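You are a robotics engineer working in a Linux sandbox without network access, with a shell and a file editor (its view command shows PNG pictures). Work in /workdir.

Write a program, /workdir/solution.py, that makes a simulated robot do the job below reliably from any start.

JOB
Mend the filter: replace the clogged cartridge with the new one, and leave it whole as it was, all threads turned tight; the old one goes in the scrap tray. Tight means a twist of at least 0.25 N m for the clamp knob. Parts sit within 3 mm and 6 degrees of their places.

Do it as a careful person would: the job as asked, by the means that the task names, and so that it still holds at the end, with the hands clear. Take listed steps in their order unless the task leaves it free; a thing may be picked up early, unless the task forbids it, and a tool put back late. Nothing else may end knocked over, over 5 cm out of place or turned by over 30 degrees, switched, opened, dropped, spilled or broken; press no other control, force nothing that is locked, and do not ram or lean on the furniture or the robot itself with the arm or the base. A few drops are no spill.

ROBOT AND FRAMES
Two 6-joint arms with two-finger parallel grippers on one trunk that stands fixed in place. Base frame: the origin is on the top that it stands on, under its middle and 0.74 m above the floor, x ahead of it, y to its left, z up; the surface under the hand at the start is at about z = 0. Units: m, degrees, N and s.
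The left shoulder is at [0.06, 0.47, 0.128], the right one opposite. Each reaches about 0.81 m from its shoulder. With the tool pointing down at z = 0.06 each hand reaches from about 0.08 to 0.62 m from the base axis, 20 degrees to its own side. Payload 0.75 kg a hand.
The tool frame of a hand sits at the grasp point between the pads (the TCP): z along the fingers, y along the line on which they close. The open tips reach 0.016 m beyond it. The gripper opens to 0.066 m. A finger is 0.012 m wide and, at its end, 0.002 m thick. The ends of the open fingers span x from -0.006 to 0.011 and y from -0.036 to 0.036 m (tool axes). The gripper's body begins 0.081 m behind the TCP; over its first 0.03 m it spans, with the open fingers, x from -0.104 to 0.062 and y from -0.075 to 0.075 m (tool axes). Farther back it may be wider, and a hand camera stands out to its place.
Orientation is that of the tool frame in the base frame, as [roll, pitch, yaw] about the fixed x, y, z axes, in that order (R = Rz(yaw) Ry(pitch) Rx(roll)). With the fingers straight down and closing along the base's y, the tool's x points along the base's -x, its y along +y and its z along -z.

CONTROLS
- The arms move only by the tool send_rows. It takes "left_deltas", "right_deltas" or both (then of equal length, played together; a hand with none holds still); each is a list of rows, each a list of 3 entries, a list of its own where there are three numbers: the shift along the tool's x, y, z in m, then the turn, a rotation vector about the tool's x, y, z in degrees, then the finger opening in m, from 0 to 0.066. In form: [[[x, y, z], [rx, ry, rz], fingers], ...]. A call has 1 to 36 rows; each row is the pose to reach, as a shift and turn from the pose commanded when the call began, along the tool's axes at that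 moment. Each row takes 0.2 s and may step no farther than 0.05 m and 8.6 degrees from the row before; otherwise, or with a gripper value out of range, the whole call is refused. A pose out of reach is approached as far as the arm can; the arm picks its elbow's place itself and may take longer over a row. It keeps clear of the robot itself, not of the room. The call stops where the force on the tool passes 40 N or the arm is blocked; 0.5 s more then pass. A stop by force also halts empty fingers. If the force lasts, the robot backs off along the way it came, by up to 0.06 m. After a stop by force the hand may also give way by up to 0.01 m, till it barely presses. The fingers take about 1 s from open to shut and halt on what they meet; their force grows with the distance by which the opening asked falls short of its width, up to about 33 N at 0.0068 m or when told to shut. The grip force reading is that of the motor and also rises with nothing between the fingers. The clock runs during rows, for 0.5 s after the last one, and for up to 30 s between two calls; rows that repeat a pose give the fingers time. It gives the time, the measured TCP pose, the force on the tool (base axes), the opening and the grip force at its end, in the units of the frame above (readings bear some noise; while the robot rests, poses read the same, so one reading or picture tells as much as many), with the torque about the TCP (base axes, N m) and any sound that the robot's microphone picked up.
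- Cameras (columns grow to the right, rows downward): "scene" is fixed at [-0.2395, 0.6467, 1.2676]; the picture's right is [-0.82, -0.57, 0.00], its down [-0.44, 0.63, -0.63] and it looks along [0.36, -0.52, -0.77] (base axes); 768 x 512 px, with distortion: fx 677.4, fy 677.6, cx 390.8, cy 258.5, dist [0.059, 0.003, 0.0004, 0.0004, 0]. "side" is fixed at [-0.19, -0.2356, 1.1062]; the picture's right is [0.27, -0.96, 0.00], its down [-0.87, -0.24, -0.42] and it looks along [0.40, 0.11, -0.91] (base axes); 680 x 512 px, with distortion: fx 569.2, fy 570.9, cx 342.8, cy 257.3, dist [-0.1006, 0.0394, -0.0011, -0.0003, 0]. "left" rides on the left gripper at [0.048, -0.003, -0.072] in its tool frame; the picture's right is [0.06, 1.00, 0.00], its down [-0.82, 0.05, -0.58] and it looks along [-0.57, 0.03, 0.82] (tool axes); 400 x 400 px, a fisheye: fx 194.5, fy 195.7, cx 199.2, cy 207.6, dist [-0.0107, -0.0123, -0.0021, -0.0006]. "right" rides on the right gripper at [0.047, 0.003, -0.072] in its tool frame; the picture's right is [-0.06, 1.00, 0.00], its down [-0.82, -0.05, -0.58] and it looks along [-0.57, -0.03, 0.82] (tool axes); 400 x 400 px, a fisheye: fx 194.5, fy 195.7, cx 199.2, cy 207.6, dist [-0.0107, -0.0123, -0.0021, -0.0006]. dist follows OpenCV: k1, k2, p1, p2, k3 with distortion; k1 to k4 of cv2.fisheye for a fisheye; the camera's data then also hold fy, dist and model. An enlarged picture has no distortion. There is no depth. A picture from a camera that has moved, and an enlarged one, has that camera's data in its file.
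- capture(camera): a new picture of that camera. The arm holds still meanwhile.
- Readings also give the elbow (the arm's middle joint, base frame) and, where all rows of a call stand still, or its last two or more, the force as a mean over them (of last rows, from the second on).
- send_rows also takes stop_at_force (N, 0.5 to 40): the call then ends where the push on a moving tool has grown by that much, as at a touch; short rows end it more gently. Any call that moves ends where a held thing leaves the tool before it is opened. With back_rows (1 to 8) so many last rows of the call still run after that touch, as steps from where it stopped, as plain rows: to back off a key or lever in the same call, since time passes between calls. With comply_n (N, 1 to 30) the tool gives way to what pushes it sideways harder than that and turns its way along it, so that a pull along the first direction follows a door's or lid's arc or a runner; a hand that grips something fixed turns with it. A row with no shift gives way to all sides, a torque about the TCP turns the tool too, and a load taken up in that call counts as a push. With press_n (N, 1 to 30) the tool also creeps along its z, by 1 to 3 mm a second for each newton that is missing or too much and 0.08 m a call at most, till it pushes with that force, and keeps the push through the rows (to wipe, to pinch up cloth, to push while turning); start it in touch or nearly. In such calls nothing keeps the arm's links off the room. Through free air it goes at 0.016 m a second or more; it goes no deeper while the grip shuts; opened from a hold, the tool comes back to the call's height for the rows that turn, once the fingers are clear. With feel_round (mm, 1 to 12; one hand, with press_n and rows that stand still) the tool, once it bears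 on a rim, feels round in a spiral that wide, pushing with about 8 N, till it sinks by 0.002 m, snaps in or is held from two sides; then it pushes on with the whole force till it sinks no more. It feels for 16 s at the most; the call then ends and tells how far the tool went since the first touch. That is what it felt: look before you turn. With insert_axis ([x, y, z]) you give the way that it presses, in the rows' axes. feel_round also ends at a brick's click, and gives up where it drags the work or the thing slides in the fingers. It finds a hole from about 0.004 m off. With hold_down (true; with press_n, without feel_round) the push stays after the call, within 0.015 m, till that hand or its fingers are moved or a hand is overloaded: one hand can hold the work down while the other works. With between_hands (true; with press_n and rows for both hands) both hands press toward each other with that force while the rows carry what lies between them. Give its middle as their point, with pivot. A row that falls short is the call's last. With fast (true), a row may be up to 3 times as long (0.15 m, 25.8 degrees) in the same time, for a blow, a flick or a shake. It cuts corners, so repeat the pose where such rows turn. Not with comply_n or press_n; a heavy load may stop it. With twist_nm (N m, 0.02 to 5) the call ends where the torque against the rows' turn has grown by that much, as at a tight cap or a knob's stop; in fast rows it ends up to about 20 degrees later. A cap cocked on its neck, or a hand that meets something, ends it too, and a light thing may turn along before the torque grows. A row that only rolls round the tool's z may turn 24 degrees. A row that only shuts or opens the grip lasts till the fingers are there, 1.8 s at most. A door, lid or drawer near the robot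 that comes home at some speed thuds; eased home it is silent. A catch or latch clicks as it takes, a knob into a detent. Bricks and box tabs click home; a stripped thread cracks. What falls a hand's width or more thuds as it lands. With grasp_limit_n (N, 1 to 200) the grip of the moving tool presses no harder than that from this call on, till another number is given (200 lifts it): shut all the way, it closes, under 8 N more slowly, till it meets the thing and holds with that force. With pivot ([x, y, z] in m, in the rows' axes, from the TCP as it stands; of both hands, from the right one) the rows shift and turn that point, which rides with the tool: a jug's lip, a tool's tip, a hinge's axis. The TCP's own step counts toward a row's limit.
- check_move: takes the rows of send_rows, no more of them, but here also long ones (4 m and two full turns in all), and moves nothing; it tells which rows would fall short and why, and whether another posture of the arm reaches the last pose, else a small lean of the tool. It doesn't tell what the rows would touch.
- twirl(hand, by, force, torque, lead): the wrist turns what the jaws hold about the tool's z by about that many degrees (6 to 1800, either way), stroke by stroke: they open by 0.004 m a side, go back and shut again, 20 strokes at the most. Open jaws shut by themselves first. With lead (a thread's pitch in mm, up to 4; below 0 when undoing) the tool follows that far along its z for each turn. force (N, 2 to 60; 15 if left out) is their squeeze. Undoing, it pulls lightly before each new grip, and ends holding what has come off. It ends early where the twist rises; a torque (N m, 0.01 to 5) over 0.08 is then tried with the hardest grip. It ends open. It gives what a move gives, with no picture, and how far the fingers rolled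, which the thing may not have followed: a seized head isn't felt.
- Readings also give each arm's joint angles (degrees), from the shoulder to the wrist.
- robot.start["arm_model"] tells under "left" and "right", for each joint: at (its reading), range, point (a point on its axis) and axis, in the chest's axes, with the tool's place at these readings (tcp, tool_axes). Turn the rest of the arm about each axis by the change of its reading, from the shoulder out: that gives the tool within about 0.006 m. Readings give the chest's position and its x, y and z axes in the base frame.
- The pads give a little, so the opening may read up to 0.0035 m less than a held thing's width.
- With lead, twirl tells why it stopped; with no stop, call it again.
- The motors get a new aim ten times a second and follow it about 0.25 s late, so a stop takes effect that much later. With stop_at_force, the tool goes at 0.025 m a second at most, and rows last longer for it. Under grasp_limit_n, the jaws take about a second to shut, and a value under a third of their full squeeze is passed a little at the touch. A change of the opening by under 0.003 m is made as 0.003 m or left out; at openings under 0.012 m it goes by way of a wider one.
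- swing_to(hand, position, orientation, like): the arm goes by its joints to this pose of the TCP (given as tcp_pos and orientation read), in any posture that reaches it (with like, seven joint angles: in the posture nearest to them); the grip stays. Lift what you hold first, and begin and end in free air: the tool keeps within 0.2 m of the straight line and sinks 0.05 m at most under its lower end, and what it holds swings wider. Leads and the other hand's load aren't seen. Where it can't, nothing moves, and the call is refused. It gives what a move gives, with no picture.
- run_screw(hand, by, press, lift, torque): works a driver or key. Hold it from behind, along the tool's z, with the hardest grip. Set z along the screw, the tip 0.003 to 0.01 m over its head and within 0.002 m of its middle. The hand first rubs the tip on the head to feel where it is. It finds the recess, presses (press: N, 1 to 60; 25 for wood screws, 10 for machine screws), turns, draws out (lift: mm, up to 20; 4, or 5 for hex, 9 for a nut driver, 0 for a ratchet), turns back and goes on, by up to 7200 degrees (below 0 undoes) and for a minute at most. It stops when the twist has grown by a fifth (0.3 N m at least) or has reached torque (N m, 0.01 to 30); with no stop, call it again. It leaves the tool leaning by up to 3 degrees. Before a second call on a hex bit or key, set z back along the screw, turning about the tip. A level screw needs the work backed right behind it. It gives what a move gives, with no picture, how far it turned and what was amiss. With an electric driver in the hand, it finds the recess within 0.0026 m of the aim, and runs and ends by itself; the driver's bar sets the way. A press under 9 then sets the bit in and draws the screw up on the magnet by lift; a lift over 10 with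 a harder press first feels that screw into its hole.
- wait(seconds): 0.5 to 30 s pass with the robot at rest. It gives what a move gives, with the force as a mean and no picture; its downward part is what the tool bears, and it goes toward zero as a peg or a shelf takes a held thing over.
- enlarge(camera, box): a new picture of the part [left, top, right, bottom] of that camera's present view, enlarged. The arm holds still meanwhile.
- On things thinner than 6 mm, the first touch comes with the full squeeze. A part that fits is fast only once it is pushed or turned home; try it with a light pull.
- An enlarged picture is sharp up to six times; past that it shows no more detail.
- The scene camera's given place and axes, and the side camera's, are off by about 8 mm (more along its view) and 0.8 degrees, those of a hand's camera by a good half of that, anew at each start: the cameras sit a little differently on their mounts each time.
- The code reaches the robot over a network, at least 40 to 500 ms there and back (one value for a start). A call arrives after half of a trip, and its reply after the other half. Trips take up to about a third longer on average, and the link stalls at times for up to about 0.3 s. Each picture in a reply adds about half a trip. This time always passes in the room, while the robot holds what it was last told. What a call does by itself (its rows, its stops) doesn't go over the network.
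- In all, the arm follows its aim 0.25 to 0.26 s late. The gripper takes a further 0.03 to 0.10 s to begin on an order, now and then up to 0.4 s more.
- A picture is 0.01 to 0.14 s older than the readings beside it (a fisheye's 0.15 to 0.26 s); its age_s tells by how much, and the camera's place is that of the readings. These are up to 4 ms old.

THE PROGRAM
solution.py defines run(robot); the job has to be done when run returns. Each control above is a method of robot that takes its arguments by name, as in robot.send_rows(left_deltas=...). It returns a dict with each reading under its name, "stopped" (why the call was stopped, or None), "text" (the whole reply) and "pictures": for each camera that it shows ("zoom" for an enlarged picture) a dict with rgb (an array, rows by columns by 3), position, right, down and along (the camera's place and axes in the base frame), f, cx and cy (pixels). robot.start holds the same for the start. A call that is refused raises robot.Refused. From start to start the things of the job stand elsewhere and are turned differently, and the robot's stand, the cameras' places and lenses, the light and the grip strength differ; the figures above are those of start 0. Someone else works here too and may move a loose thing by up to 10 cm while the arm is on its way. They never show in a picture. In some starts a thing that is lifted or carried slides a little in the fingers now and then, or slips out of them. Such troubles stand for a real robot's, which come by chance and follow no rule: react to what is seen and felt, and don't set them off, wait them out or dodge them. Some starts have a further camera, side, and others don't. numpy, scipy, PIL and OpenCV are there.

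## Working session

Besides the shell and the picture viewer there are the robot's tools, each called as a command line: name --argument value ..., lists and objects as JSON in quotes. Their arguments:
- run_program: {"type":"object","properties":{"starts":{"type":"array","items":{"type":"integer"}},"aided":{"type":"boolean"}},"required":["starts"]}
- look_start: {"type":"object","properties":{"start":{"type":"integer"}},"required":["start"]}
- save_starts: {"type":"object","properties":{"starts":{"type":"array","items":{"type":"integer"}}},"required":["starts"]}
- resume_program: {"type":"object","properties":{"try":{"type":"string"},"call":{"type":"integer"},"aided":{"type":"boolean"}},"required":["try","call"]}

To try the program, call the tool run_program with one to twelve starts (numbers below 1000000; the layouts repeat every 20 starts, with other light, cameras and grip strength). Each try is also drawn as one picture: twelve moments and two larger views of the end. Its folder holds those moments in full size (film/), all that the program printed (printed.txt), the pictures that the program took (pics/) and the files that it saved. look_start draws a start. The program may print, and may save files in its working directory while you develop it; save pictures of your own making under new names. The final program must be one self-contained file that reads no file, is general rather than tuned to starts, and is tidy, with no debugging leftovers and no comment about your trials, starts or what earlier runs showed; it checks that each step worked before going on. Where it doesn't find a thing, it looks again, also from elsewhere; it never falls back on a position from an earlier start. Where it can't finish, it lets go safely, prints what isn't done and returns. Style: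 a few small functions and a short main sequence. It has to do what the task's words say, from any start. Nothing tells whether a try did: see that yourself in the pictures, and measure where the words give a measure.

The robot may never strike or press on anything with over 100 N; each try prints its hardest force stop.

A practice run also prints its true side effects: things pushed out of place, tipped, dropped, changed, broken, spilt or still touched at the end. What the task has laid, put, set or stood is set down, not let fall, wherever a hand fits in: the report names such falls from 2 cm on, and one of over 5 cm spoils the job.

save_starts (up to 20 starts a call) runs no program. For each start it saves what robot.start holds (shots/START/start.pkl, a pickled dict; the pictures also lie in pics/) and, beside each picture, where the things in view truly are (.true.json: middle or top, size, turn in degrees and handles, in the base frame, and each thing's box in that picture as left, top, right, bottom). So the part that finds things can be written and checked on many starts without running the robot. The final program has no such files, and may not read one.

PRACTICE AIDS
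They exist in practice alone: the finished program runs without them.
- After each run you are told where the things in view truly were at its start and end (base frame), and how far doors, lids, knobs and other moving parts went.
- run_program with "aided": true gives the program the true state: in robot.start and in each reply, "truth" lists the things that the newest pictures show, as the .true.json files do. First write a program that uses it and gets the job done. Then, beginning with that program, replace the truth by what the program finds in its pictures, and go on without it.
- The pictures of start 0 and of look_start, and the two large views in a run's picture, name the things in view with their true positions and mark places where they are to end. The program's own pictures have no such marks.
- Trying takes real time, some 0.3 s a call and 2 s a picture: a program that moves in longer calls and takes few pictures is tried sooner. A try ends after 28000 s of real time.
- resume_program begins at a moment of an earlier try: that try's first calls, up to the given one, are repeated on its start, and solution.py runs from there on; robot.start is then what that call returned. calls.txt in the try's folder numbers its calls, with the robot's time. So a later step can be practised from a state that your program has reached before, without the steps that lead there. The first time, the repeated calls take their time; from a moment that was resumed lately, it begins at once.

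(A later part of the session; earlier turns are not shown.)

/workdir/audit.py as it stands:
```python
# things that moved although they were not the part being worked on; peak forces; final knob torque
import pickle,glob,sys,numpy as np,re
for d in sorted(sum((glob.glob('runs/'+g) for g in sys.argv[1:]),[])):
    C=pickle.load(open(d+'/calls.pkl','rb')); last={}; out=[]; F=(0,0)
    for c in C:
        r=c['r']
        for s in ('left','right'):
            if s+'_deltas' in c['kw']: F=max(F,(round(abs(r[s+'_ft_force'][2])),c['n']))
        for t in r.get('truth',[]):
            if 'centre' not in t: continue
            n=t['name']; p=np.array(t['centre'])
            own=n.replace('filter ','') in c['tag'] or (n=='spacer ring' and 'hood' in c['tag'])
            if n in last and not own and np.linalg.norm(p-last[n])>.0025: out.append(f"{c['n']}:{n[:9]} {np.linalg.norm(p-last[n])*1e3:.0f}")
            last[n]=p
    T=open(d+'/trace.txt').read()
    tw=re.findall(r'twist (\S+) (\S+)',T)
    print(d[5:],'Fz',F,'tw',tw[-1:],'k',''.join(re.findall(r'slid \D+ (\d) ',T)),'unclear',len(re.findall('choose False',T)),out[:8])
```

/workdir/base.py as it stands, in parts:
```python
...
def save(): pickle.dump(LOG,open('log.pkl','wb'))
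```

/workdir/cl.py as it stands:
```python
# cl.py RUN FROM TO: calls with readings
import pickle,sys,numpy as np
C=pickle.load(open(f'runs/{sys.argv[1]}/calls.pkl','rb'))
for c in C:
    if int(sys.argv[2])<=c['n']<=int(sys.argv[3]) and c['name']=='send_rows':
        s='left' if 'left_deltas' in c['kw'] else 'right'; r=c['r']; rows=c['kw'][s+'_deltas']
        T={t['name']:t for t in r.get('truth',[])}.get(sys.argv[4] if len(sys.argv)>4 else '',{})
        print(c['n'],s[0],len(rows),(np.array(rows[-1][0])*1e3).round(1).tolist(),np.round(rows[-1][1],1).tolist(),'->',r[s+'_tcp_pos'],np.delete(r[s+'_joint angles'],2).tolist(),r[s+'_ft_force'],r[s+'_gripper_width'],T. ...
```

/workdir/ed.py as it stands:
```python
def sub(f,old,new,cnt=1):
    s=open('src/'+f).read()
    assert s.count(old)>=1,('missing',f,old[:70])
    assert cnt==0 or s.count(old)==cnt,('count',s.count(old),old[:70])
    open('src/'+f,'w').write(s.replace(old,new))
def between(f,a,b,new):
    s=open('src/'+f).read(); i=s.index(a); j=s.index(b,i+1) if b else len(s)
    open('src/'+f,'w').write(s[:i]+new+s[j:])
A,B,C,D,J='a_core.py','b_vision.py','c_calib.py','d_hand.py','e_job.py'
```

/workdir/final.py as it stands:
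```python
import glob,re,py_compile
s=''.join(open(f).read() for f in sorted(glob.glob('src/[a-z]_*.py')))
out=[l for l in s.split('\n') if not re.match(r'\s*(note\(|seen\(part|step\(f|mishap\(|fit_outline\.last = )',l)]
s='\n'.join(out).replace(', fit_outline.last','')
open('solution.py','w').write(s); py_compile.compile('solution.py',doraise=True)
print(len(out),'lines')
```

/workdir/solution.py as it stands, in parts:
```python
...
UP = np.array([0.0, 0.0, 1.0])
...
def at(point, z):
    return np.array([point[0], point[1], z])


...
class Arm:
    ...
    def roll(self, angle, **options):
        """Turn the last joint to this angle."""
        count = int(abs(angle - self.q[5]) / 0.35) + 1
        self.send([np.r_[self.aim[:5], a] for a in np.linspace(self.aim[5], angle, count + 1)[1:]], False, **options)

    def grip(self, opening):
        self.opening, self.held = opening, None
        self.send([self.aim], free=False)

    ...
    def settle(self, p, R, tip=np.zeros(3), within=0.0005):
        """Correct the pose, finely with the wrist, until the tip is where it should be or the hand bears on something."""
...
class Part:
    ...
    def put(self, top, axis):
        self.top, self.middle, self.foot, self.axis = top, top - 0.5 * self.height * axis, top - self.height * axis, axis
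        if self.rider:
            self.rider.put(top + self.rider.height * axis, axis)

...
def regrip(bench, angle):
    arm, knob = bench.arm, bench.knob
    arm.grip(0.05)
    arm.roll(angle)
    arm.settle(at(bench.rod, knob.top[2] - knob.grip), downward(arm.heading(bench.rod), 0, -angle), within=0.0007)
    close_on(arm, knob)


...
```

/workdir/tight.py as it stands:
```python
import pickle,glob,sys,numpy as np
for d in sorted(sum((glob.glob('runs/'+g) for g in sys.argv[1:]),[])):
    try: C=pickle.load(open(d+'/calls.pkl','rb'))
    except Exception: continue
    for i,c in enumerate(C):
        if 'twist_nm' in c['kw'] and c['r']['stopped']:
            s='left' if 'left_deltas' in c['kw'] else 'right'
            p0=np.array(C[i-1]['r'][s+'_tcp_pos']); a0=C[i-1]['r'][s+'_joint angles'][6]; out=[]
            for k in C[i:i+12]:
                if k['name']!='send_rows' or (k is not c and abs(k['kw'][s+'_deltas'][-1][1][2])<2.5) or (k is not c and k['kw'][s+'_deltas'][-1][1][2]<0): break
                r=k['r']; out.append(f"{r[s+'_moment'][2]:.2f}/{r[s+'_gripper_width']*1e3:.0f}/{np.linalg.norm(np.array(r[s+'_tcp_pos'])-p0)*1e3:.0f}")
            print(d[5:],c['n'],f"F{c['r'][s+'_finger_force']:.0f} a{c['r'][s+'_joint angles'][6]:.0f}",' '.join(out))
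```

run_program --starts '[208,205,8,7,21,22]' --aided true

```text
start 208: the program ran to its end; ended at 928 s after 628 calls; force stops 0; side effects: none; picture: runs/034_start208/film.png
truly, at the start (base frame, m): new cartridge middle [0.13, -0.026, 0.036], turned 33.0 degrees; strainer hood middle [0.335, 0.1, 0.092], turned -90.0 degrees; filter bowl middle [0.335, 0.1, 0.082], turned -90.0 degrees; clamp knob middle [0.335, 0.1, 0.144], turned -90.0 degrees; clogged cartridge middle [0.335, 0.1, 0.066], turned -90.0 degrees; scrap tray top [0.345, -0.235, 0.004], turned -90.0 degrees; scrap tray middle [0.345, -0.235, 0.018], turned -90.0 degrees; leaflet middle [0.621, 0.047, 0.133], turned -96.0 degrees
truly, at the end (base frame, m): new cartridge middle [0.335, 0.101, 0.066], turned 61.0 degrees; strainer hood middle [0.335, 0.101, 0.092], turned 179.0 degrees; spacer ring middle [0.335, 0.101, 0.115], turned 179.0 degrees; filter bowl middle [0.335, 0.1, 0.082], turned -118.0 degrees; clamp knob middle [0.335, 0.1, 0.144], turned 163.0 degrees; clogged cartridge middle [0.348, -0.236, 0.04], turned 179.0 degrees; scrap tray top [0.345, -0.235, 0.004], turned -90.0 degrees; scrap tray middle [0.345, -0.235, 0.018], turned -90.0 degrees
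169 put_aside bowl MISHAP the bowl slipped from the fingers

start 205: the program ran to its end; ended at 874 s after 519 calls; force stops 0; side effects: none; picture: runs/034_start205/film.png
truly, at the start (base frame, m): new cartridge middle [0.182, -0.02, 0.036], turned -154.0 degrees; strainer hood middle [0.185, 0.15, 0.092], turned -90.0 degrees; filter bowl middle [0.185, 0.15, 0.082], turned -90.0 degrees; clamp knob middle [0.185, 0.15, 0.144], turned -90.0 degrees; clogged cartridge middle [0.185, 0.15, 0.066], turned -90.0 degrees; scrap tray top [0.195, -0.185, 0.004], turned -90.0 degrees; leaflet middle [0.412, 0.126, 0.133], turned -110.0 degrees; scrap tray middle [0.195, -0.185, 0.018], turned -90.0 degrees
truly, at the end (base frame, m): new cartridge middle [0.185, 0.149, 0.066], turned 132.0 degrees; strainer hood middle [0.185, 0.149, 0.092], turned -180.0 degrees; filter bowl middle [0.185, 0.151, 0.082], turned -89.0 degrees; clamp knob middle [0.185, 0.15, 0.144], turned -82.0 degrees; clogged cartridge middle [0.195, -0.186, 0.04], turned -39.0 degrees; scrap tray top [0.195, -0.185, 0.004], turned -90.0 degrees; leaflet middle [0.412, 0.126, 0.133], turned -110.0 degrees; scrap tray middle [0.195, -0.185, 0.018], turned -90.0 degrees
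213 put_on new cartridge MISHAP the new cartridge is not where it was

start 8: the program ran to its end; ended at 933 s after 558 calls; force stops 0; side effects: none; picture: runs/034_start8/film.png
truly, at the start (base frame, m): new cartridge middle [0.13, -0.026, 0.036], turned 33.0 degrees; strainer hood middle [0.335, 0.1, 0.092], turned -90.0 degrees; spacer ring middle [0.335, 0.1, 0.115], turned -90.0 degrees; filter bowl middle [0.335, 0.1, 0.082], turned -90.0 degrees; clamp knob middle [0.335, 0.1, 0.144], turned -90.0 degrees; clogged cartridge middle [0.335, 0.1, 0.066], turned -90.0 degrees; scrap tray top [0.345, -0.235, 0.004], turned -90.0 degrees; scrap tray middle [0.345, -0.235, 0.018], turned -90.0 degrees; leaflet middle [0.621, 0.047, 0.133], turned -96.0 degrees
truly, at the end (base frame, m): new cartridge middle [0.335, 0.1, 0.066], turned 61.0 degrees; strainer hood middle [0.336, 0.1, 0.092], turned -105.0 degrees; spacer ring middle [0.336, 0.1, 0.115], turned -105.0 degrees; filter bowl middle [0.335, 0.1, 0.082], turned -90.0 degrees; clamp knob middle [0.335, 0.1, 0.144], turned 171.0 degrees; clogged cartridge middle [0.348, -0.234, 0.04], turned -169.0 degrees; scrap tray top [0.345, -0.235, 0.004], turned -90.0 degrees; scrap tray middle [0.345, -0.235, 0.018], turned -90.0 degrees

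start 7: the program ran to its end; ended at 794 s after 524 calls; force stops 0; side effects: none; picture: runs/034_start7/film.png
truly, at the start (base frame, m): new cartridge middle [0.178, -0.004, 0.036], turned -76.0 degrees; strainer hood middle [0.185, 0.15, 0.092], turned -90.0 degrees; filter bowl middle [0.185, 0.15, 0.082], turned -90.0 degrees; clamp knob middle [0.185, 0.15, 0.144], turned -90.0 degrees; clogged cartridge middle [0.185, 0.15, 0.066], turned -90.0 degrees; scrap tray top [0.195, -0.185, 0.004], turned -90.0 degrees; leaflet middle [0.407, 0.163, 0.133], turned -80.0 degrees; scrap tray middle [0.195, -0.185, 0.018], turned -90.0 degrees
truly, at the end (base frame, m): new cartridge middle [0.185, 0.149, 0.066], turned -68.0 degrees; strainer hood middle [0.185, 0.15, 0.092], turned -149.0 degrees; filter bowl middle [0.186, 0.149, 0.082], turned -90.0 degrees; clamp knob middle [0.185, 0.15, 0.144], turned 153.0 degrees; clogged cartridge middle [0.195, -0.183, 0.04], turned -58.0 degrees; scrap tray top [0.195, -0.185, 0.004], turned -90.0 degrees; leaflet middle [0.407, 0.163, 0.133], turned -80.0 degrees; scrap tray middle [0.195, -0.185, 0.018], turned -90.0 degrees

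start 21: the program ran to its end; ended at 882 s after 531 calls; force stops 0; side effects: none; picture: runs/034_start21/film.png
truly, at the start (base frame, m): new cartridge middle [0.235, -0.041, 0.036], turned -127.0 degrees; strainer hood middle [0.185, 0.15, 0.092], turned -90.0 degrees; spacer ring middle [0.185, 0.15, 0.115], turned -90.0 degrees; filter bowl middle [0.185, 0.15, 0.082], turned -90.0 degrees; clamp knob middle [0.185, 0.15, 0.144], turned -90.0 degrees; clogged cartridge middle [0.185, 0.15, 0.066], turned -90.0 degrees; scrap tray top [0.195, -0.185, 0.004], turned -90.0 degrees; leaflet middle [0.463, 0.039, 0.133], turned -84.0 degrees; scrap tray middle [0.195, -0.185, 0.018], turned -90.0 degrees
truly, at the end (base frame, m): new cartridge middle [0.185, 0.149, 0.066], turned -124.0 degrees; strainer hood middle [0.185, 0.149, 0.092], turned -90.0 degrees; spacer ring middle [0.185, 0.149, 0.115], turned -90.0 degrees; filter bowl middle [0.185, 0.149, 0.082], turned -90.0 degrees; clamp knob middle [0.185, 0.15, 0.144], turned 33.0 degrees; clogged cartridge middle [0.199, -0.182, 0.04], turned -113.0 degrees; scrap tray top [0.195, -0.185, 0.004], turned -90.0 degrees; scrap tray middle [0.195, -0.185, 0.018], turned -90.0 degrees
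357 put_on clamp knob MISHAP the clamp knob is not where it was

start 22: the program ran to its end; ended at 772 s after 529 calls; force stops 0; side effects: none; picture: runs/034_start22/film.png
truly, at the start (base frame, m): new cartridge middle [0.141, 0.125, 0.036], turned 161.0 degrees; strainer hood middle [0.285, 0.15, 0.092], turned -90.0 degrees; spacer ring middle [0.285, 0.15, 0.115], turned -90.0 degrees; filter bowl middle [0.285, 0.15, 0.082], turned -90.0 degrees; clamp knob middle [0.285, 0.15, 0.144], turned -90.0 degrees; clogged cartridge middle [0.285, 0.15, 0.066], turned -90.0 degrees; scrap tray top [0.295, -0.185, 0.004], turned -90.0 degrees; leaflet middle [0.49, 0.196, 0.133], turned -92.0 degrees; scrap tray middle [0.295, -0.185, 0.018], turned -90.0 degrees
truly, at the end (base frame, m): new cartridge middle [0.285, 0.149, 0.066], turned -178.0 degrees; strainer hood middle [0.285, 0.149, 0.092], turned -165.0 degrees; spacer ring middle [0.285, 0.149, 0.115], turned -165.0 degrees; filter bowl middle [0.286, 0.15, 0.082], turned -90.0 degrees; clamp knob middle [0.285, 0.15, 0.144], turned 148.0 degrees; clogged cartridge middle [0.297, -0.184, 0.04], turned -137.0 degrees; scrap tray top [0.295, -0.185, 0.004], turned -90.0 degrees; leaflet middle [0.49, 0.196, 0.133], turned -92.0 degrees; scrap tray middle [0.295, -0.185, 0.018], turned -90.0 degrees
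```

```bash
cd /workdir && python tight.py '034*'; grep -H -A4 RECENTRE runs/034*/trace.txt | cut -c1-120; python audit.py '034*'
```

```text
034_start205 414 F32 a84 -0.37/34/10
034_start208 521 F32 a110 -0.63/36/7
034_start21 440 F33 a-116 -0.61/36/3 0.47/36/3 0.59/36/3
034_start22 440 F31 a-127 -0.54/37/1 0.55/37/1
034_start7 429 F32 a119 -0.57/36/2 0.51/36/2 0.63/36/1
034_start8 465 F32 a120 -0.59/36/4 0.50/36/3 0.63/36/3
runs/034_start205/trace.txt:414 RECENTRE 0.0095
runs/034_start205/trace.txt-426 close clamp knob 0.0366
runs/034_start205/trace.txt-  twist 0.73 0.13
runs/034_start205/trace.txt-431 #70 saw clamp knob [0.1774 0.1463 0.1535] moved [ 9.6  2.  -0.3] axis [-0.0, -0.0, 1.0] 
runs/034_start205/trace.txt-431 ===== put_in_tray clogged cartridge
--
runs/034_start208/trace.txt:521 RECENTRE 0.0068
runs/034_start208/trace.txt-527 close clamp knob 0.0356
runs/034_start208/trace.txt-  twist 0.84 0.125
runs/034_start208/trace.txt-532 #74 saw clamp knob [0.3261 0.0958 0.1538] moved [ 4.   5.6 -0. ] axis [0.01, -0.01, 1.0]
runs/034_start208/trace.txt-532 ===== put_in_tray clogged cartridge
034_start205 Fz (16, 508) tw [('0.73', '0.13')] k 0000 unclear 0 []
034_start208 Fz (16, 222) tw [('0.84', '0.125')] k 0000 unclear 0 []
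034_start21 Fz (20, 109) tw [('0.59', '0.15')] k 0000 unclear 0 []
034_start22 Fz (19, 133) tw [('0.55', '0.12')] k 0000 unclear 0 []
034_start7 Fz (22, 142) tw [('0.63', '0.12')] k 0000 unclear 0 []
034_start8 Fz (15, 549) tw [('0.63', '0.11')] k 0000 unclear 0 []
```

```bash
cd /workdir && python cl.py 034_start205 413 430 'clamp knob' | cut -c1-190; python - <<'E'
from ed import *
sub(J,'''    arm.grip(0.05)
    arm.roll(angle)
    arm.settle(at(bench.rod, knob.top[2] - knob.grip), downward''','''    arm.grip(0.05)
    knob.put(at(bench.rod, knob.top[2]), UP)
    arm.roll(angle)
    arm.settle(knob.top - knob.grip * UP, downward''')
E
python final.py; diff old/solution_032.py solution.py; python -m pyflakes solution.py 2>&1 | head; grep -n "#\|print(\|open(\|truth" solution.py; awk 'length>135' solution.py | wc -l
```

```text
413 l 1 [0.0, 0.0, 0.0] [0.0, 0.0, 0.0] -> [0.1868, 0.1457, 0.1533] [70.2, -0.7, 105.3, -2.7, 74.8, 131.1] [0.9, -1.6, 1.9] 0.036 [0.185, 0.15, 0.144] 0   
414 l 14 [0.1, 0.0, -0.0] [-0.1, 0.0, -93.7] -> [0.1771, 0.1426, 0.1533] [71.4, -0.8, 105.4, -1.9, 74.8, 84.0] [-4.0, -4.0, 0.3] 0.0342 [0.185, 0.15, 0.144] 0  stopped in row 5 (left hand): 
415 l 1 [0.0, 0.0, 0.0] [0.0, 0.0, 0.0] -> [0.1848, 0.1455, 0.1533] [70.3, -0.8, 105.4, -2.5, 74.8, 85.4] [-2.1, 4.7, -0.5] 0.0501 [0.185, 0.15, 0.144] 0   
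416 l 1 [0.0, 0.0, 0.0] [0.0, 0.0, 0.0] -> [0.1848, 0.1455, 0.1533] [70.3, -0.8, 105.4, -2.5, 74.8, 85.4] [-3.1, 4.6, -1.1] 0.0501 [0.185, 0.15, 0.144] 0   
417 l 1 [-2.7, -0.3, -0.0] [0.1, -0.8, 5.4] -> [0.1876, 0.1447, 0.1536] [70.3, -0.8, 105.4, -3.3, 74.3, 80.9] [0.6, -2.9, 1.9] 0.0501 [0.185, 0.15, 0.144] 0   
418 l 1 [1.0, 0.6, -0.0] [-0.2, 0.3, -0.1] -> [0.1875, 0.1462, 0.1534] [70.3, -0.8, 105.4, -3.2, 74.8, 80.7] [-1.5, 0.9, -0.7] 0.0501 [0.185, 0.15, 0.144] 0   
419 l 1 [1.0, -0.7, -0.0] [0.2, 0.3, -0.1] -> [0.187, 0.1461, 0.1534] [70.3, -0.8, 105.4, -3.1, 74.8, 80.7] [-1.6, 2.9, 0.4] 0.0501 [0.185, 0.15, 0.144] 0   
420 l 1 [0.6, -0.6, -0.0] [0.2, 0.2, -0.1] -> [0.1871, 0.1461, 0.1534] [70.3, -0.8, 105.4, -3.1, 74.8, 80.7] [-1.9, 5.0, -1.4] 0.0501 [0.185, 0.15, 0.144] 0   
421 l 1 [0.7, -0.5, -0.0] [0.2, 0.2, -0.1] -> [0.1857, 0.1441, 0.1535] [70.3, -0.8, 105.4, -2.4, 74.4, 80.4] [0.3, 0.0, 0.5] 0.0501 [0.185, 0.15, 0.144] 0   
422 l 1 [-0.7, 0.9, -0.0] [-0.3, -0.2, 0.1] -> [0.1861, 0.144, 0.1535] [70.3, -0.8, 105.4, -2.5, 74.3, 80.4] [0.0, -1.4, 0.3] 0.0501 [0.185, 0.15, 0.144] 0   
423 l 1 [-0.3, 0.9, -0.0] [-0.3, -0.1, 0.0] -> [0.1854, 0.1457, 0.1533] [70.3, -0.8, 105.4, -2.5, 74.8, 80.4] [-2.4, 1.4, 0.4] 0.0501 [0.185, 0.15, 0.144] 0   
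424 l 1 [-0.6, -0.6, -0.0] [0.2, -0.2, 0.0] -> [0.1855, 0.1459, 0.1533] [70.2, -0.8, 105.4, -2.5, 74.8, 80.3] [-2.4, 5.5, -0.8] 0.0501 [0.185, 0.15, 0.144] 0   
425 l 1 [-0.5, -0.6, -0.0] [0.2, -0.1, 0.0] -> [0.1866, 0.1453, 0.1535] [70.2, -0.8, 105.4, -2.8, 74.5, 80.5] [-1.7, 2.3, -0.2] 0.0501 [0.185, 0.15, 0.144] 0   
426 l 1 [0.0, 0.0, 0.0] [0.0, 0.0, 0.0] -> [0.1873, 0.1452, 0.1535] [70.2, -0.8, 105.4, -3.0, 74.5, 80.5] [-1.7, 3.3, 0.3] 0.0366 [0.185, 0.15, 0.144] 0   
427 l 1 [-0.0, -0.0, 0.0] [0.0, -0.0, 2.9] -> [0.1875, 0.1453, 0.1535] [70.2, -0.8, 105.4, -3.0, 74.5, 79.4] [-2.0, 0.5, -0.4] 0.0366 [0.185, 0.15, 0.144] 0   
428 l 1 [-4.2, -2.3, -6.6] [1.1, -0.4, -2.2] -> [0.1875, 0.1453, 0.1535] [70.1, -0.8, 105.4, -2.9, 74.5, 79.2] [-5.0, 6.7, -10.0] 0.0366 [0.185, 0.15, 0.144] 0   
429 l 1 [0.0, 0.0, 0.0] [0.0, 0.0, 0.0] -> [0.19, 0.1445, 0.1559] [70.0, -0.8, 105.0, -3.2, 74.7, 79.2] [-2.4, 2.3, -4.0] 0.0585 [0.185, 0.15, 0.144] 0   
430 l 5 [-0.9, -2.0, -46.1] [1.0, -0.2, -0.4] -> [0.1906, 0.143, 0.1991] [70.0, -2.4, 98.4, -3.2, 82.1, 79.3] [0.5, 1.5, -5.3] 0.0585 [0.185, 0.15, 0.144] 0   
1181 lines
957a958
>     knob.put(at(bench.rod, knob.top[2]), UP)
959c960
<     arm.settle(at(bench.rod, knob.top[2] - knob.grip), downward(arm.heading(bench.rod), 0, -angle), within=0.0007)
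---
>     arm.settle(knob.top - knob.grip * UP, downward(arm.heading(bench.rod), 0, -angle), within=0.0007)
974a976,987
> def tighten(bench, twist):
>     """Turn the knob on in small steps, gripping anew if the fingers roll off its middle; tells whether it took the twist."""
>     arm = bench.arm
>     for _ in range(10):
>         if apart(arm.pose()[0], bench.rod) > 0.006:
>             regrip(bench, arm.q[5])
>         arm.roll(arm.aim[5] - 0.05)
>         if arm.moment[2] > twist:
>             return True
>     return False
> 
> 
976c989
<     """Turn the knob down stroke by stroke, and on in small steps until the twist is well over the idle one."""
---
>     """Turn the knob down stroke by stroke until the twist is well over the idle one."""
982,986c995,997
<         for _ in range(10 if arm.stopped else 0):
<             arm.roll(arm.aim[5] - 0.05)
<             if arm.moment[2] > np.median(idle or 0.2) + 0.42:
<                 bench.tight = True
<                 return
---
>         elif tighten(bench, np.median(idle or 0.2) + 0.42):
>             bench.tight = True
>             return
python3.13: No module named pyflakes
1177:        print(f"Not finished, {undone}: {failure}")
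1
```

```bash
cd /workdir && cp solution.py old/solution_035.py && rm -rf old/src_035 && cp -r src old/src_035
```

```text
(no output)
```

run_program --starts '[212,213,214,215,216,217,218,219,220,221,222,223]' --aided false

```text
start 212: the program ran to its end; ended at 832 s after 550 calls; force stops 0; side effects: none; picture: runs/035_start212/film.png
truly, at the start (base frame, m): new cartridge middle [0.138, 0.077, 0.036], turned 120.0 degrees; strainer hood middle [0.235, 0.1, 0.092], turned -90.0 degrees; filter bowl middle [0.235, 0.1, 0.082], turned -90.0 degrees; clamp knob middle [0.235, 0.1, 0.144], turned -90.0 degrees; clogged cartridge middle [0.235, 0.1, 0.066], turned -90.0 degrees; scrap tray top [0.178, -0.104, 0.004], turned -34.0 degrees; scrap tray middle [0.178, -0.104, 0.018], turned -34.0 degrees; leaflet middle [0.554, 0.129, 0.133], turned -86.0 degrees
truly, at the end (base frame, m): new cartridge middle [0.236, 0.1, 0.066], turned 134.0 degrees; strainer hood middle [0.236, 0.101, 0.092], turned -88.0 degrees; filter bowl middle [0.236, 0.1, 0.082], turned -90.0 degrees; clamp knob middle [0.235, 0.1, 0.144], turned 148.0 degrees; clogged cartridge middle [0.177, -0.103, 0.04], turned -58.0 degrees; scrap tray top [0.178, -0.104, 0.004], turned -34.0 degrees

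start 213: the program ran to its end; ended at 1047 s after 601 calls; force stops 0; side effects: none; picture: runs/035_start213/film.png
truly, at the start (base frame, m): new cartridge middle [0.153, 0.148, 0.036], turned -39.0 degrees; strainer hood middle [0.235, 0.1, 0.092], turned -90.0 degrees; spacer ring middle [0.235, 0.1, 0.115], turned -90.0 degrees; filter bowl middle [0.235, 0.1, 0.082], turned -90.0 degrees; clamp knob middle [0.235, 0.1, 0.144], turned -90.0 degrees; clogged cartridge middle [0.235, 0.1, 0.066], turned -90.0 degrees; scrap tray top [0.182, -0.116, 0.004], turned -5.0 degrees; leaflet middle [0.534, 0.186, 0.133], turned -93.0 degrees
truly, at the end (base frame, m): new cartridge middle [0.235, 0.099, 0.066], turned 120.0 degrees; strainer hood middle [0.235, 0.1, 0.092], turned -75.0 degrees; spacer ring middle [0.235, 0.1, 0.115], turned -75.0 degrees; filter bowl middle [0.235, 0.101, 0.082], turned -91.0 degrees; clamp knob middle [0.235, 0.1, 0.144], turned 157.0 degrees; clogged cartridge middle [0.184, -0.114, 0.04], turned -28.0 degrees; scrap tray top [0.182, -0.116, 0.004], turned -5.0 degrees; leaflet middle [0.534, 0.186, 0.133], turned -93.0 degrees

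start 214: the program ran to its end; ended at 700 s after 510 calls; force stops 0; side effects: none; picture: runs/035_start214/film.png
truly, at the start (base frame, m): new cartridge middle [0.332, 0.073, 0.036], turned 114.0 degrees; strainer hood middle [0.235, 0.1, 0.092], turned -90.0 degrees; spacer ring middle [0.235, 0.1, 0.115], turned -90.0 degrees; filter bowl middle [0.235, 0.1, 0.082], turned -90.0 degrees; clamp knob middle [0.235, 0.1, 0.144], turned -90.0 degrees; clogged cartridge middle [0.235, 0.1, 0.066], turned -90.0 degrees; scrap tray top [0.176, -0.069, 0.004], turned 21.0 degrees; scrap tray middle [0.176, -0.069, 0.018], turned 21.0 degrees; leaflet middle [0.515, 0.215, 0.133], turned -102.0 degrees
truly, at the end (base frame, m): new cartridge middle [0.235, 0.1, 0.066], turned 164.0 degrees; strainer hood middle [0.235, 0.1, 0.092], turned -78.0 degrees; spacer ring middle [0.235, 0.1, 0.115], turned -77.0 degrees; filter bowl middle [0.235, 0.1, 0.082], turned -90.0 degrees; clamp knob middle [0.235, 0.1, 0.144], turned 83.0 degrees; clogged cartridge middle [0.184, -0.051, 0.04], turned -71.0 degrees; scrap tray top [0.176, -0.069, 0.004], turned 21.0 degrees; leaflet middle [0.515, 0.215, 0.133], turned -102.0 degrees

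start 215: the program ran to its end; ended at 770 s after 522 calls; force stops 0; side effects: none; picture: runs/035_start215/film.png
truly, at the start (base frame, m): new cartridge middle [0.174, 0.036, 0.036], turned 171.0 degrees; strainer hood middle [0.285, 0.15, 0.092], turned -90.0 degrees; spacer ring middle [0.285, 0.15, 0.115], turned -90.0 degrees; filter bowl middle [0.285, 0.15, 0.082], turned -90.0 degrees; clamp knob middle [0.285, 0.15, 0.144], turned -90.0 degrees; clogged cartridge middle [0.285, 0.15, 0.066], turned -90.0 degrees; scrap tray top [0.295, -0.185, 0.004], turned -90.0 degrees; leaflet middle [0.536, 0.151, 0.133], turned -75.0 degrees; scrap tray middle [0.295, -0.185, 0.018], turned -90.0 degrees
truly, at the end (base frame, m): new cartridge middle [0.285, 0.15, 0.066], turned -168.0 degrees; strainer hood middle [0.286, 0.15, 0.092], turned -14.0 degrees; spacer ring middle [0.286, 0.15, 0.115], turned -14.0 degrees; filter bowl middle [0.285, 0.151, 0.082], turned -90.0 degrees; clamp knob middle [0.285, 0.15, 0.144], turned 150.0 degrees; clogged cartridge middle [0.299, -0.183, 0.04], turned -56.0 degrees; scrap tray top [0.295, -0.185, 0.004], turned -90.0 degrees; scrap tray middle [0.295, -0.185, 0.018], turned -90.0 degrees

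start 216: the program ran to its end; ended at 749 s after 561 calls; force stops 0; side effects: none; picture: runs/035_start216/film.png
truly, at the start (base frame, m): new cartridge middle [0.153, 0.025, 0.036], turned 100.0 degrees; strainer hood middle [0.185, 0.15, 0.092], turned -90.0 degrees; filter bowl middle [0.185, 0.15, 0.082], turned -90.0 degrees; clamp knob middle [0.185, 0.15, 0.144], turned -90.0 degrees; clogged cartridge middle [0.185, 0.15, 0.066], turned -90.0 degrees; scrap tray top [0.195, -0.185, 0.004], turned -90.0 degrees; leaflet middle [0.494, 0.282, 0.133], turned -92.0 degrees; scrap tray middle [0.195, -0.185, 0.018], turned -90.0 degrees
truly, at the end (base frame, m): new cartridge middle [0.184, 0.149, 0.066], turned 109.0 degrees; strainer hood middle [0.185, 0.15, 0.092], turned -165.0 degrees; filter bowl middle [0.185, 0.149, 0.082], turned -90.0 degrees; clamp knob middle [0.185, 0.15, 0.144], turned -86.0 degrees; clogged cartridge middle [0.199, -0.188, 0.04], turned -91.0 degrees; scrap tray top [0.195, -0.185, 0.004], turned -90.0 degrees; leaflet middle [0.494, 0.282, 0.133], turned -92.0 degrees; scrap tray middle [0.195, -0.185, 0.018], turned -90.0 degrees

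start 217: the program ran to its end; ended at 818 s after 552 calls; force stops 0; side effects: none; picture: runs/035_start217/film.png
truly, at the start (base frame, m): new cartridge middle [0.135, 0.002, 0.036], turned -123.0 degrees; strainer hood middle [0.185, 0.15, 0.092], turned -90.0 degrees; filter bowl middle [0.185, 0.15, 0.082], turned -90.0 degrees; clamp knob middle [0.185, 0.15, 0.144], turned -90.0 degrees; clogged cartridge middle [0.185, 0.15, 0.066], turned -90.0 degrees; scrap tray top [0.195, -0.185, 0.004], turned -90.0 degrees; leaflet middle [0.403, 0.137, 0.133], turned -85.0 degrees; scrap tray middle [0.195, -0.185, 0.018], turned -90.0 degrees
truly, at the end (base frame, m): new cartridge middle [0.186, 0.15, 0.066], turned -111.0 degrees; strainer hood middle [0.186, 0.15, 0.092], turned -104.0 degrees; filter bowl middle [0.185, 0.151, 0.082], turned -90.0 degrees; clamp knob middle [0.185, 0.15, 0.144], turned 150.0 degrees; clogged cartridge middle [0.197, -0.184, 0.04], turned -111.0 degrees; scrap tray top [0.195, -0.185, 0.004], turned -90.0 degrees; leaflet middle [0.403, 0.137, 0.133], turned -85.0 degrees; scrap tray middle [0.195, -0.185, 0.018], turned -90.0 degrees

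start 218: the program ran to its end; ended at 843 s after 536 calls; force stops 0; side effects: none; picture: runs/035_start218/film.png
truly, at the start (base frame, m): new cartridge middle [0.16, 0.043, 0.036], turned 124.0 degrees; strainer hood middle [0.185, 0.15, 0.092], turned -90.0 degrees; filter bowl middle [0.185, 0.15, 0.082], turned -90.0 degrees; clamp knob middle [0.185, 0.15, 0.144], turned -90.0 degrees; clogged cartridge middle [0.185, 0.15, 0.066], turned -90.0 degrees; scrap tray top [0.195, -0.185, 0.004], turned -90.0 degrees; leaflet middle [0.39, 0.269, 0.133], turned -99.0 degrees; scrap tray middle [0.195, -0.185, 0.018], turned -90.0 degrees
truly, at the end (base frame, m): new cartridge middle [0.185, 0.149, 0.066], turned 133.0 degrees; strainer hood middle [0.185, 0.15, 0.092], turned 46.0 degrees; filter bowl middle [0.184, 0.15, 0.082], turned -90.0 degrees; clamp knob middle [0.185, 0.15, 0.144], turned 143.0 degrees; clogged cartridge middle [0.193, -0.189, 0.04], turned -37.0 degrees; scrap tray top [0.195, -0.185, 0.004], turned -90.0 degrees; leaflet middle [0.39, 0.269, 0.133], turned -99.0 degrees; scrap tray middle [0.195, -0.185, 0.018], turned -90.0 degrees

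start 219: the program ran to its end; ended at 804 s after 560 calls; force stops 0; side effects: none; picture: runs/035_start219/film.png
truly, at the start (base frame, m): new cartridge middle [0.148, 0.027, 0.036], turned -74.0 degrees; strainer hood middle [0.115, -0.1, 0.092], turned 90.0 degrees; spacer ring middle [0.115, -0.1, 0.115], turned 90.0 degrees; filter bowl middle [0.115, -0.1, 0.082], turned 90.0 degrees; clamp knob middle [0.115, -0.1, 0.144], turned 90.0 degrees; clogged cartridge middle [0.115, -0.1, 0.066], turned 90.0 degrees; scrap tray top [0.105, 0.235, 0.004], turned 90.0 degrees; scrap tray middle [0.105, 0.235, 0.018], turned 90.0 degrees
truly, at the end (base frame, m): new cartridge middle [0.116, -0.099, 0.066], turned -74.0 degrees; strainer hood middle [0.116, -0.1, 0.092], turned 105.0 degrees; spacer ring middle [0.115, -0.1, 0.115], turned 105.0 degrees; filter bowl middle [0.116, -0.1, 0.082], turned 91.0 degrees; clamp knob middle [0.115, -0.1, 0.144], turned 38.0 degrees; clogged cartridge middle [0.104, 0.236, 0.04], turned 69.0 degrees; scrap tray top [0.105, 0.235, 0.004], turned 90.0 degrees; scrap tray middle [0.105, 0.235, 0.018], turned 90.0 degrees

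start 220: the program ran to its end; ended at 836 s after 535 calls; force stops 0; side effects: none; picture: runs/035_start220/film.png
truly, at the start (base frame, m): new cartridge middle [0.152, 0.015, 0.036], turned -60.0 degrees; strainer hood middle [0.185, 0.15, 0.092], turned -90.0 degrees; filter bowl middle [0.185, 0.15, 0.082], turned -90.0 degrees; clamp knob middle [0.185, 0.15, 0.144], turned -90.0 degrees; clogged cartridge middle [0.185, 0.15, 0.066], turned -90.0 degrees; scrap tray top [0.131, -0.143, 0.004], turned -175.0 degrees; leaflet middle [0.492, 0.201, 0.133], turned -97.0 degrees
truly, at the end (base frame, m): new cartridge middle [0.185, 0.149, 0.066], turned -50.0 degrees; strainer hood middle [0.186, 0.15, 0.092], turned -105.0 degrees; filter bowl middle [0.184, 0.15, 0.082], turned -90.0 degrees; clamp knob middle [0.185, 0.15, 0.144], turned 151.0 degrees; clogged cartridge middle [0.13, -0.143, 0.04], turned -63.0 degrees; scrap tray top [0.131, -0.143, 0.004], turned -175.0 degrees; leaflet middle [0.492, 0.201, 0.133], turned -97.0 degrees

start 221: the program ran to its end; ended at 947 s after 563 calls; force stops 0; side effects: none; picture: runs/035_start221/film.png
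truly, at the start (base frame, m): new cartridge middle [0.235, -0.041, 0.036], turned -127.0 degrees; strainer hood middle [0.185, 0.15, 0.092], turned -90.0 degrees; spacer ring middle [0.185, 0.15, 0.115], turned -90.0 degrees; filter bowl middle [0.185, 0.15, 0.082], turned -90.0 degrees; clamp knob middle [0.185, 0.15, 0.144], turned -90.0 degrees; clogged cartridge middle [0.185, 0.15, 0.066], turned -90.0 degrees; scrap tray top [0.195, -0.185, 0.004], turned -90.0 degrees; leaflet middle [0.463, 0.039, 0.133], turned -84.0 degrees; scrap tray middle [0.195, -0.185, 0.018], turned -90.0 degrees
truly, at the end (base frame, m): new cartridge middle [0.185, 0.15, 0.066], turned -110.0 degrees; strainer hood middle [0.185, 0.15, 0.092], turned -88.0 degrees; spacer ring middle [0.185, 0.15, 0.115], turned -88.0 degrees; filter bowl middle [0.185, 0.149, 0.082], turned -89.0 degrees; clamp knob middle [0.185, 0.15, 0.144], turned 101.0 degrees; clogged cartridge middle [0.199, -0.184, 0.04], turned -104.0 degrees; scrap tray top [0.195, -0.185, 0.004], turned -90.0 degrees; scrap tray middle [0.195, -0.185, 0.018], turned -90.0 degrees

start 222: the program ran to its end; ended at 776 s after 547 calls; force stops 0; side effects: none; picture: runs/035_start222/film.png
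truly, at the start (base frame, m): new cartridge middle [0.141, 0.125, 0.036], turned 161.0 degrees; strainer hood middle [0.285, 0.15, 0.092], turned -90.0 degrees; spacer ring middle [0.285, 0.15, 0.115], turned -90.0 degrees; filter bowl middle [0.285, 0.15, 0.082], turned -90.0 degrees; clamp knob middle [0.285, 0.15, 0.144], turned -90.0 degrees; clogged cartridge middle [0.285, 0.15, 0.066], turned -90.0 degrees; scrap tray top [0.295, -0.185, 0.004], turned -90.0 degrees; leaflet middle [0.49, 0.196, 0.133], turned -92.0 degrees; scrap tray middle [0.295, -0.185, 0.018], turned -90.0 degrees
truly, at the end (base frame, m): new cartridge middle [0.285, 0.15, 0.066], turned -178.0 degrees; strainer hood middle [0.285, 0.151, 0.092], turned -13.0 degrees; spacer ring middle [0.285, 0.15, 0.115], turned -13.0 degrees; filter bowl middle [0.285, 0.149, 0.082], turned -90.0 degrees; clamp knob middle [0.285, 0.15, 0.144], turned 136.0 degrees; clogged cartridge middle [0.297, -0.184, 0.04], turned -133.0 degrees; scrap tray top [0.295, -0.185, 0.004], turned -90.0 degrees; leaflet middle [0.49, 0.196, 0.133], turned -92.0 degrees; scrap tray middle [0.295, -0.185, 0.018], turned -90.0 degrees

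start 223: the program ran to its end; ended at 1077 s after 647 calls; force stops 0; side effects: none; picture: runs/035_start223/film.png
truly, at the start (base frame, m): new cartridge middle [0.319, 0.017, 0.036], turned 128.0 degrees; strainer hood middle [0.285, 0.15, 0.092], turned -90.0 degrees; spacer ring middle [0.285, 0.15, 0.115], turned -90.0 degrees; filter bowl middle [0.285, 0.15, 0.082], turned -90.0 degrees; clamp knob middle [0.285, 0.15, 0.144], turned -90.0 degrees; clogged cartridge middle [0.285, 0.15, 0.066], turned -90.0 degrees; scrap tray top [0.218, -0.12, 0.004], turned 159.0 degrees; leaflet middle [0.478, 0.132, 0.133], turned -94.0 degrees; scrap tray middle [0.218, -0.12, 0.018], turned 159.0 degrees
truly, at the end (base frame, m): new cartridge middle [0.285, 0.15, 0.066], turned 164.0 degrees; strainer hood middle [0.285, 0.151, 0.092], turned -127.0 degrees; filter bowl middle [0.285, 0.151, 0.082], turned -90.0 degrees; clamp knob middle [0.285, 0.15, 0.144], turned -172.0 degrees; clogged cartridge middle [0.219, -0.12, 0.04], turned -122.0 degrees; scrap tray top [0.218, -0.12, 0.004], turned 159.0 degrees; leaflet middle [0.478, 0.132, 0.133], turned -94.0 degrees
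```

```bash
cd /workdir; cmp solution.py runs/035_start223/solution.py && echo same; cat runs/035_start*/printed.txt | wc -c; ls runs/035_start223/pics | head -4; ls runs/035_start223/pics/*.png | wc -l; cat $(ls runs/035_start223/pics/*.json | tail -1) | tr -d ' \n' | cut -c1-500; echo; python - <<'E'
from PIL import Image, ImageDraw
import glob, json, numpy as np
rods={212:(.235,.1),216:(.185,.15),217:(.185,.15),218:(.185,.15),220:(.185,.15),223:(.285,.15)}
W=Image.new('RGB',(6*260,2*260))
for i,(s,rod) in enumerate(rods.items()):
    last=None
    for f in sorted(glob.glob(f'runs/035_start{s}/pics/*.png')):
        a=np.asarray(Image.open(f).convert('RGB'),float); h,w=a.shape[:2]; c=a[h//4:3*h//4,w//4:3*w//4]
        red=((c[...,0]-c[...,1])/(c[...,0]+c[...,1]+20)>.3).mean()
        if red>.08: last=f
    im=Image.open(last).convert('RGB'); im.thumbnail((260,260)); ImageDraw.Draw(im).text((4,4),f'{s} {last.split("/")[-1]}',fill='yellow'); W.paste(im,(i*260,0))
    im=Image.open(f'runs/035_start{s}/film.png').convert('RGB').crop((970,400,1270,600)); im.thumbnail((260,260)); W.paste(im,(i*260,260))
W.crop((0,0,1560,440)).save('ring_035.png')
for s in (213,221,223):
    fs=sorted(glob.glob(f'runs/035_start{s}/pics/*.png'))[28:]
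    W=Image.new('RGB',(14*110,((len(fs)+13)//14)*110))
    for i,f in enumerate(fs):
        im=Image.open(f).convert('RGB'); im.thumbnail((110,110)); ImageDraw.Draw(im).text((2,2),f.split('/')[-1][:3],fill='yellow'); W.paste(im,((i%14)*110,(i//14)*110))
    W.save(f'sheet_{s}.png')
E
```

```text
same
0
000_left.json
000_left.png
000_right.json
000_right.png
110
{"position":[0.2087,-0.128,0.3743],"right":[-0.8349,0.5485,-0.045],"down":[0.4182,0.6855,0.596],"along":[0.3577,0.4788,-0.8017],"f":693.2,"cx":215.1,"cy":699.0,"age_s":0.222}
```

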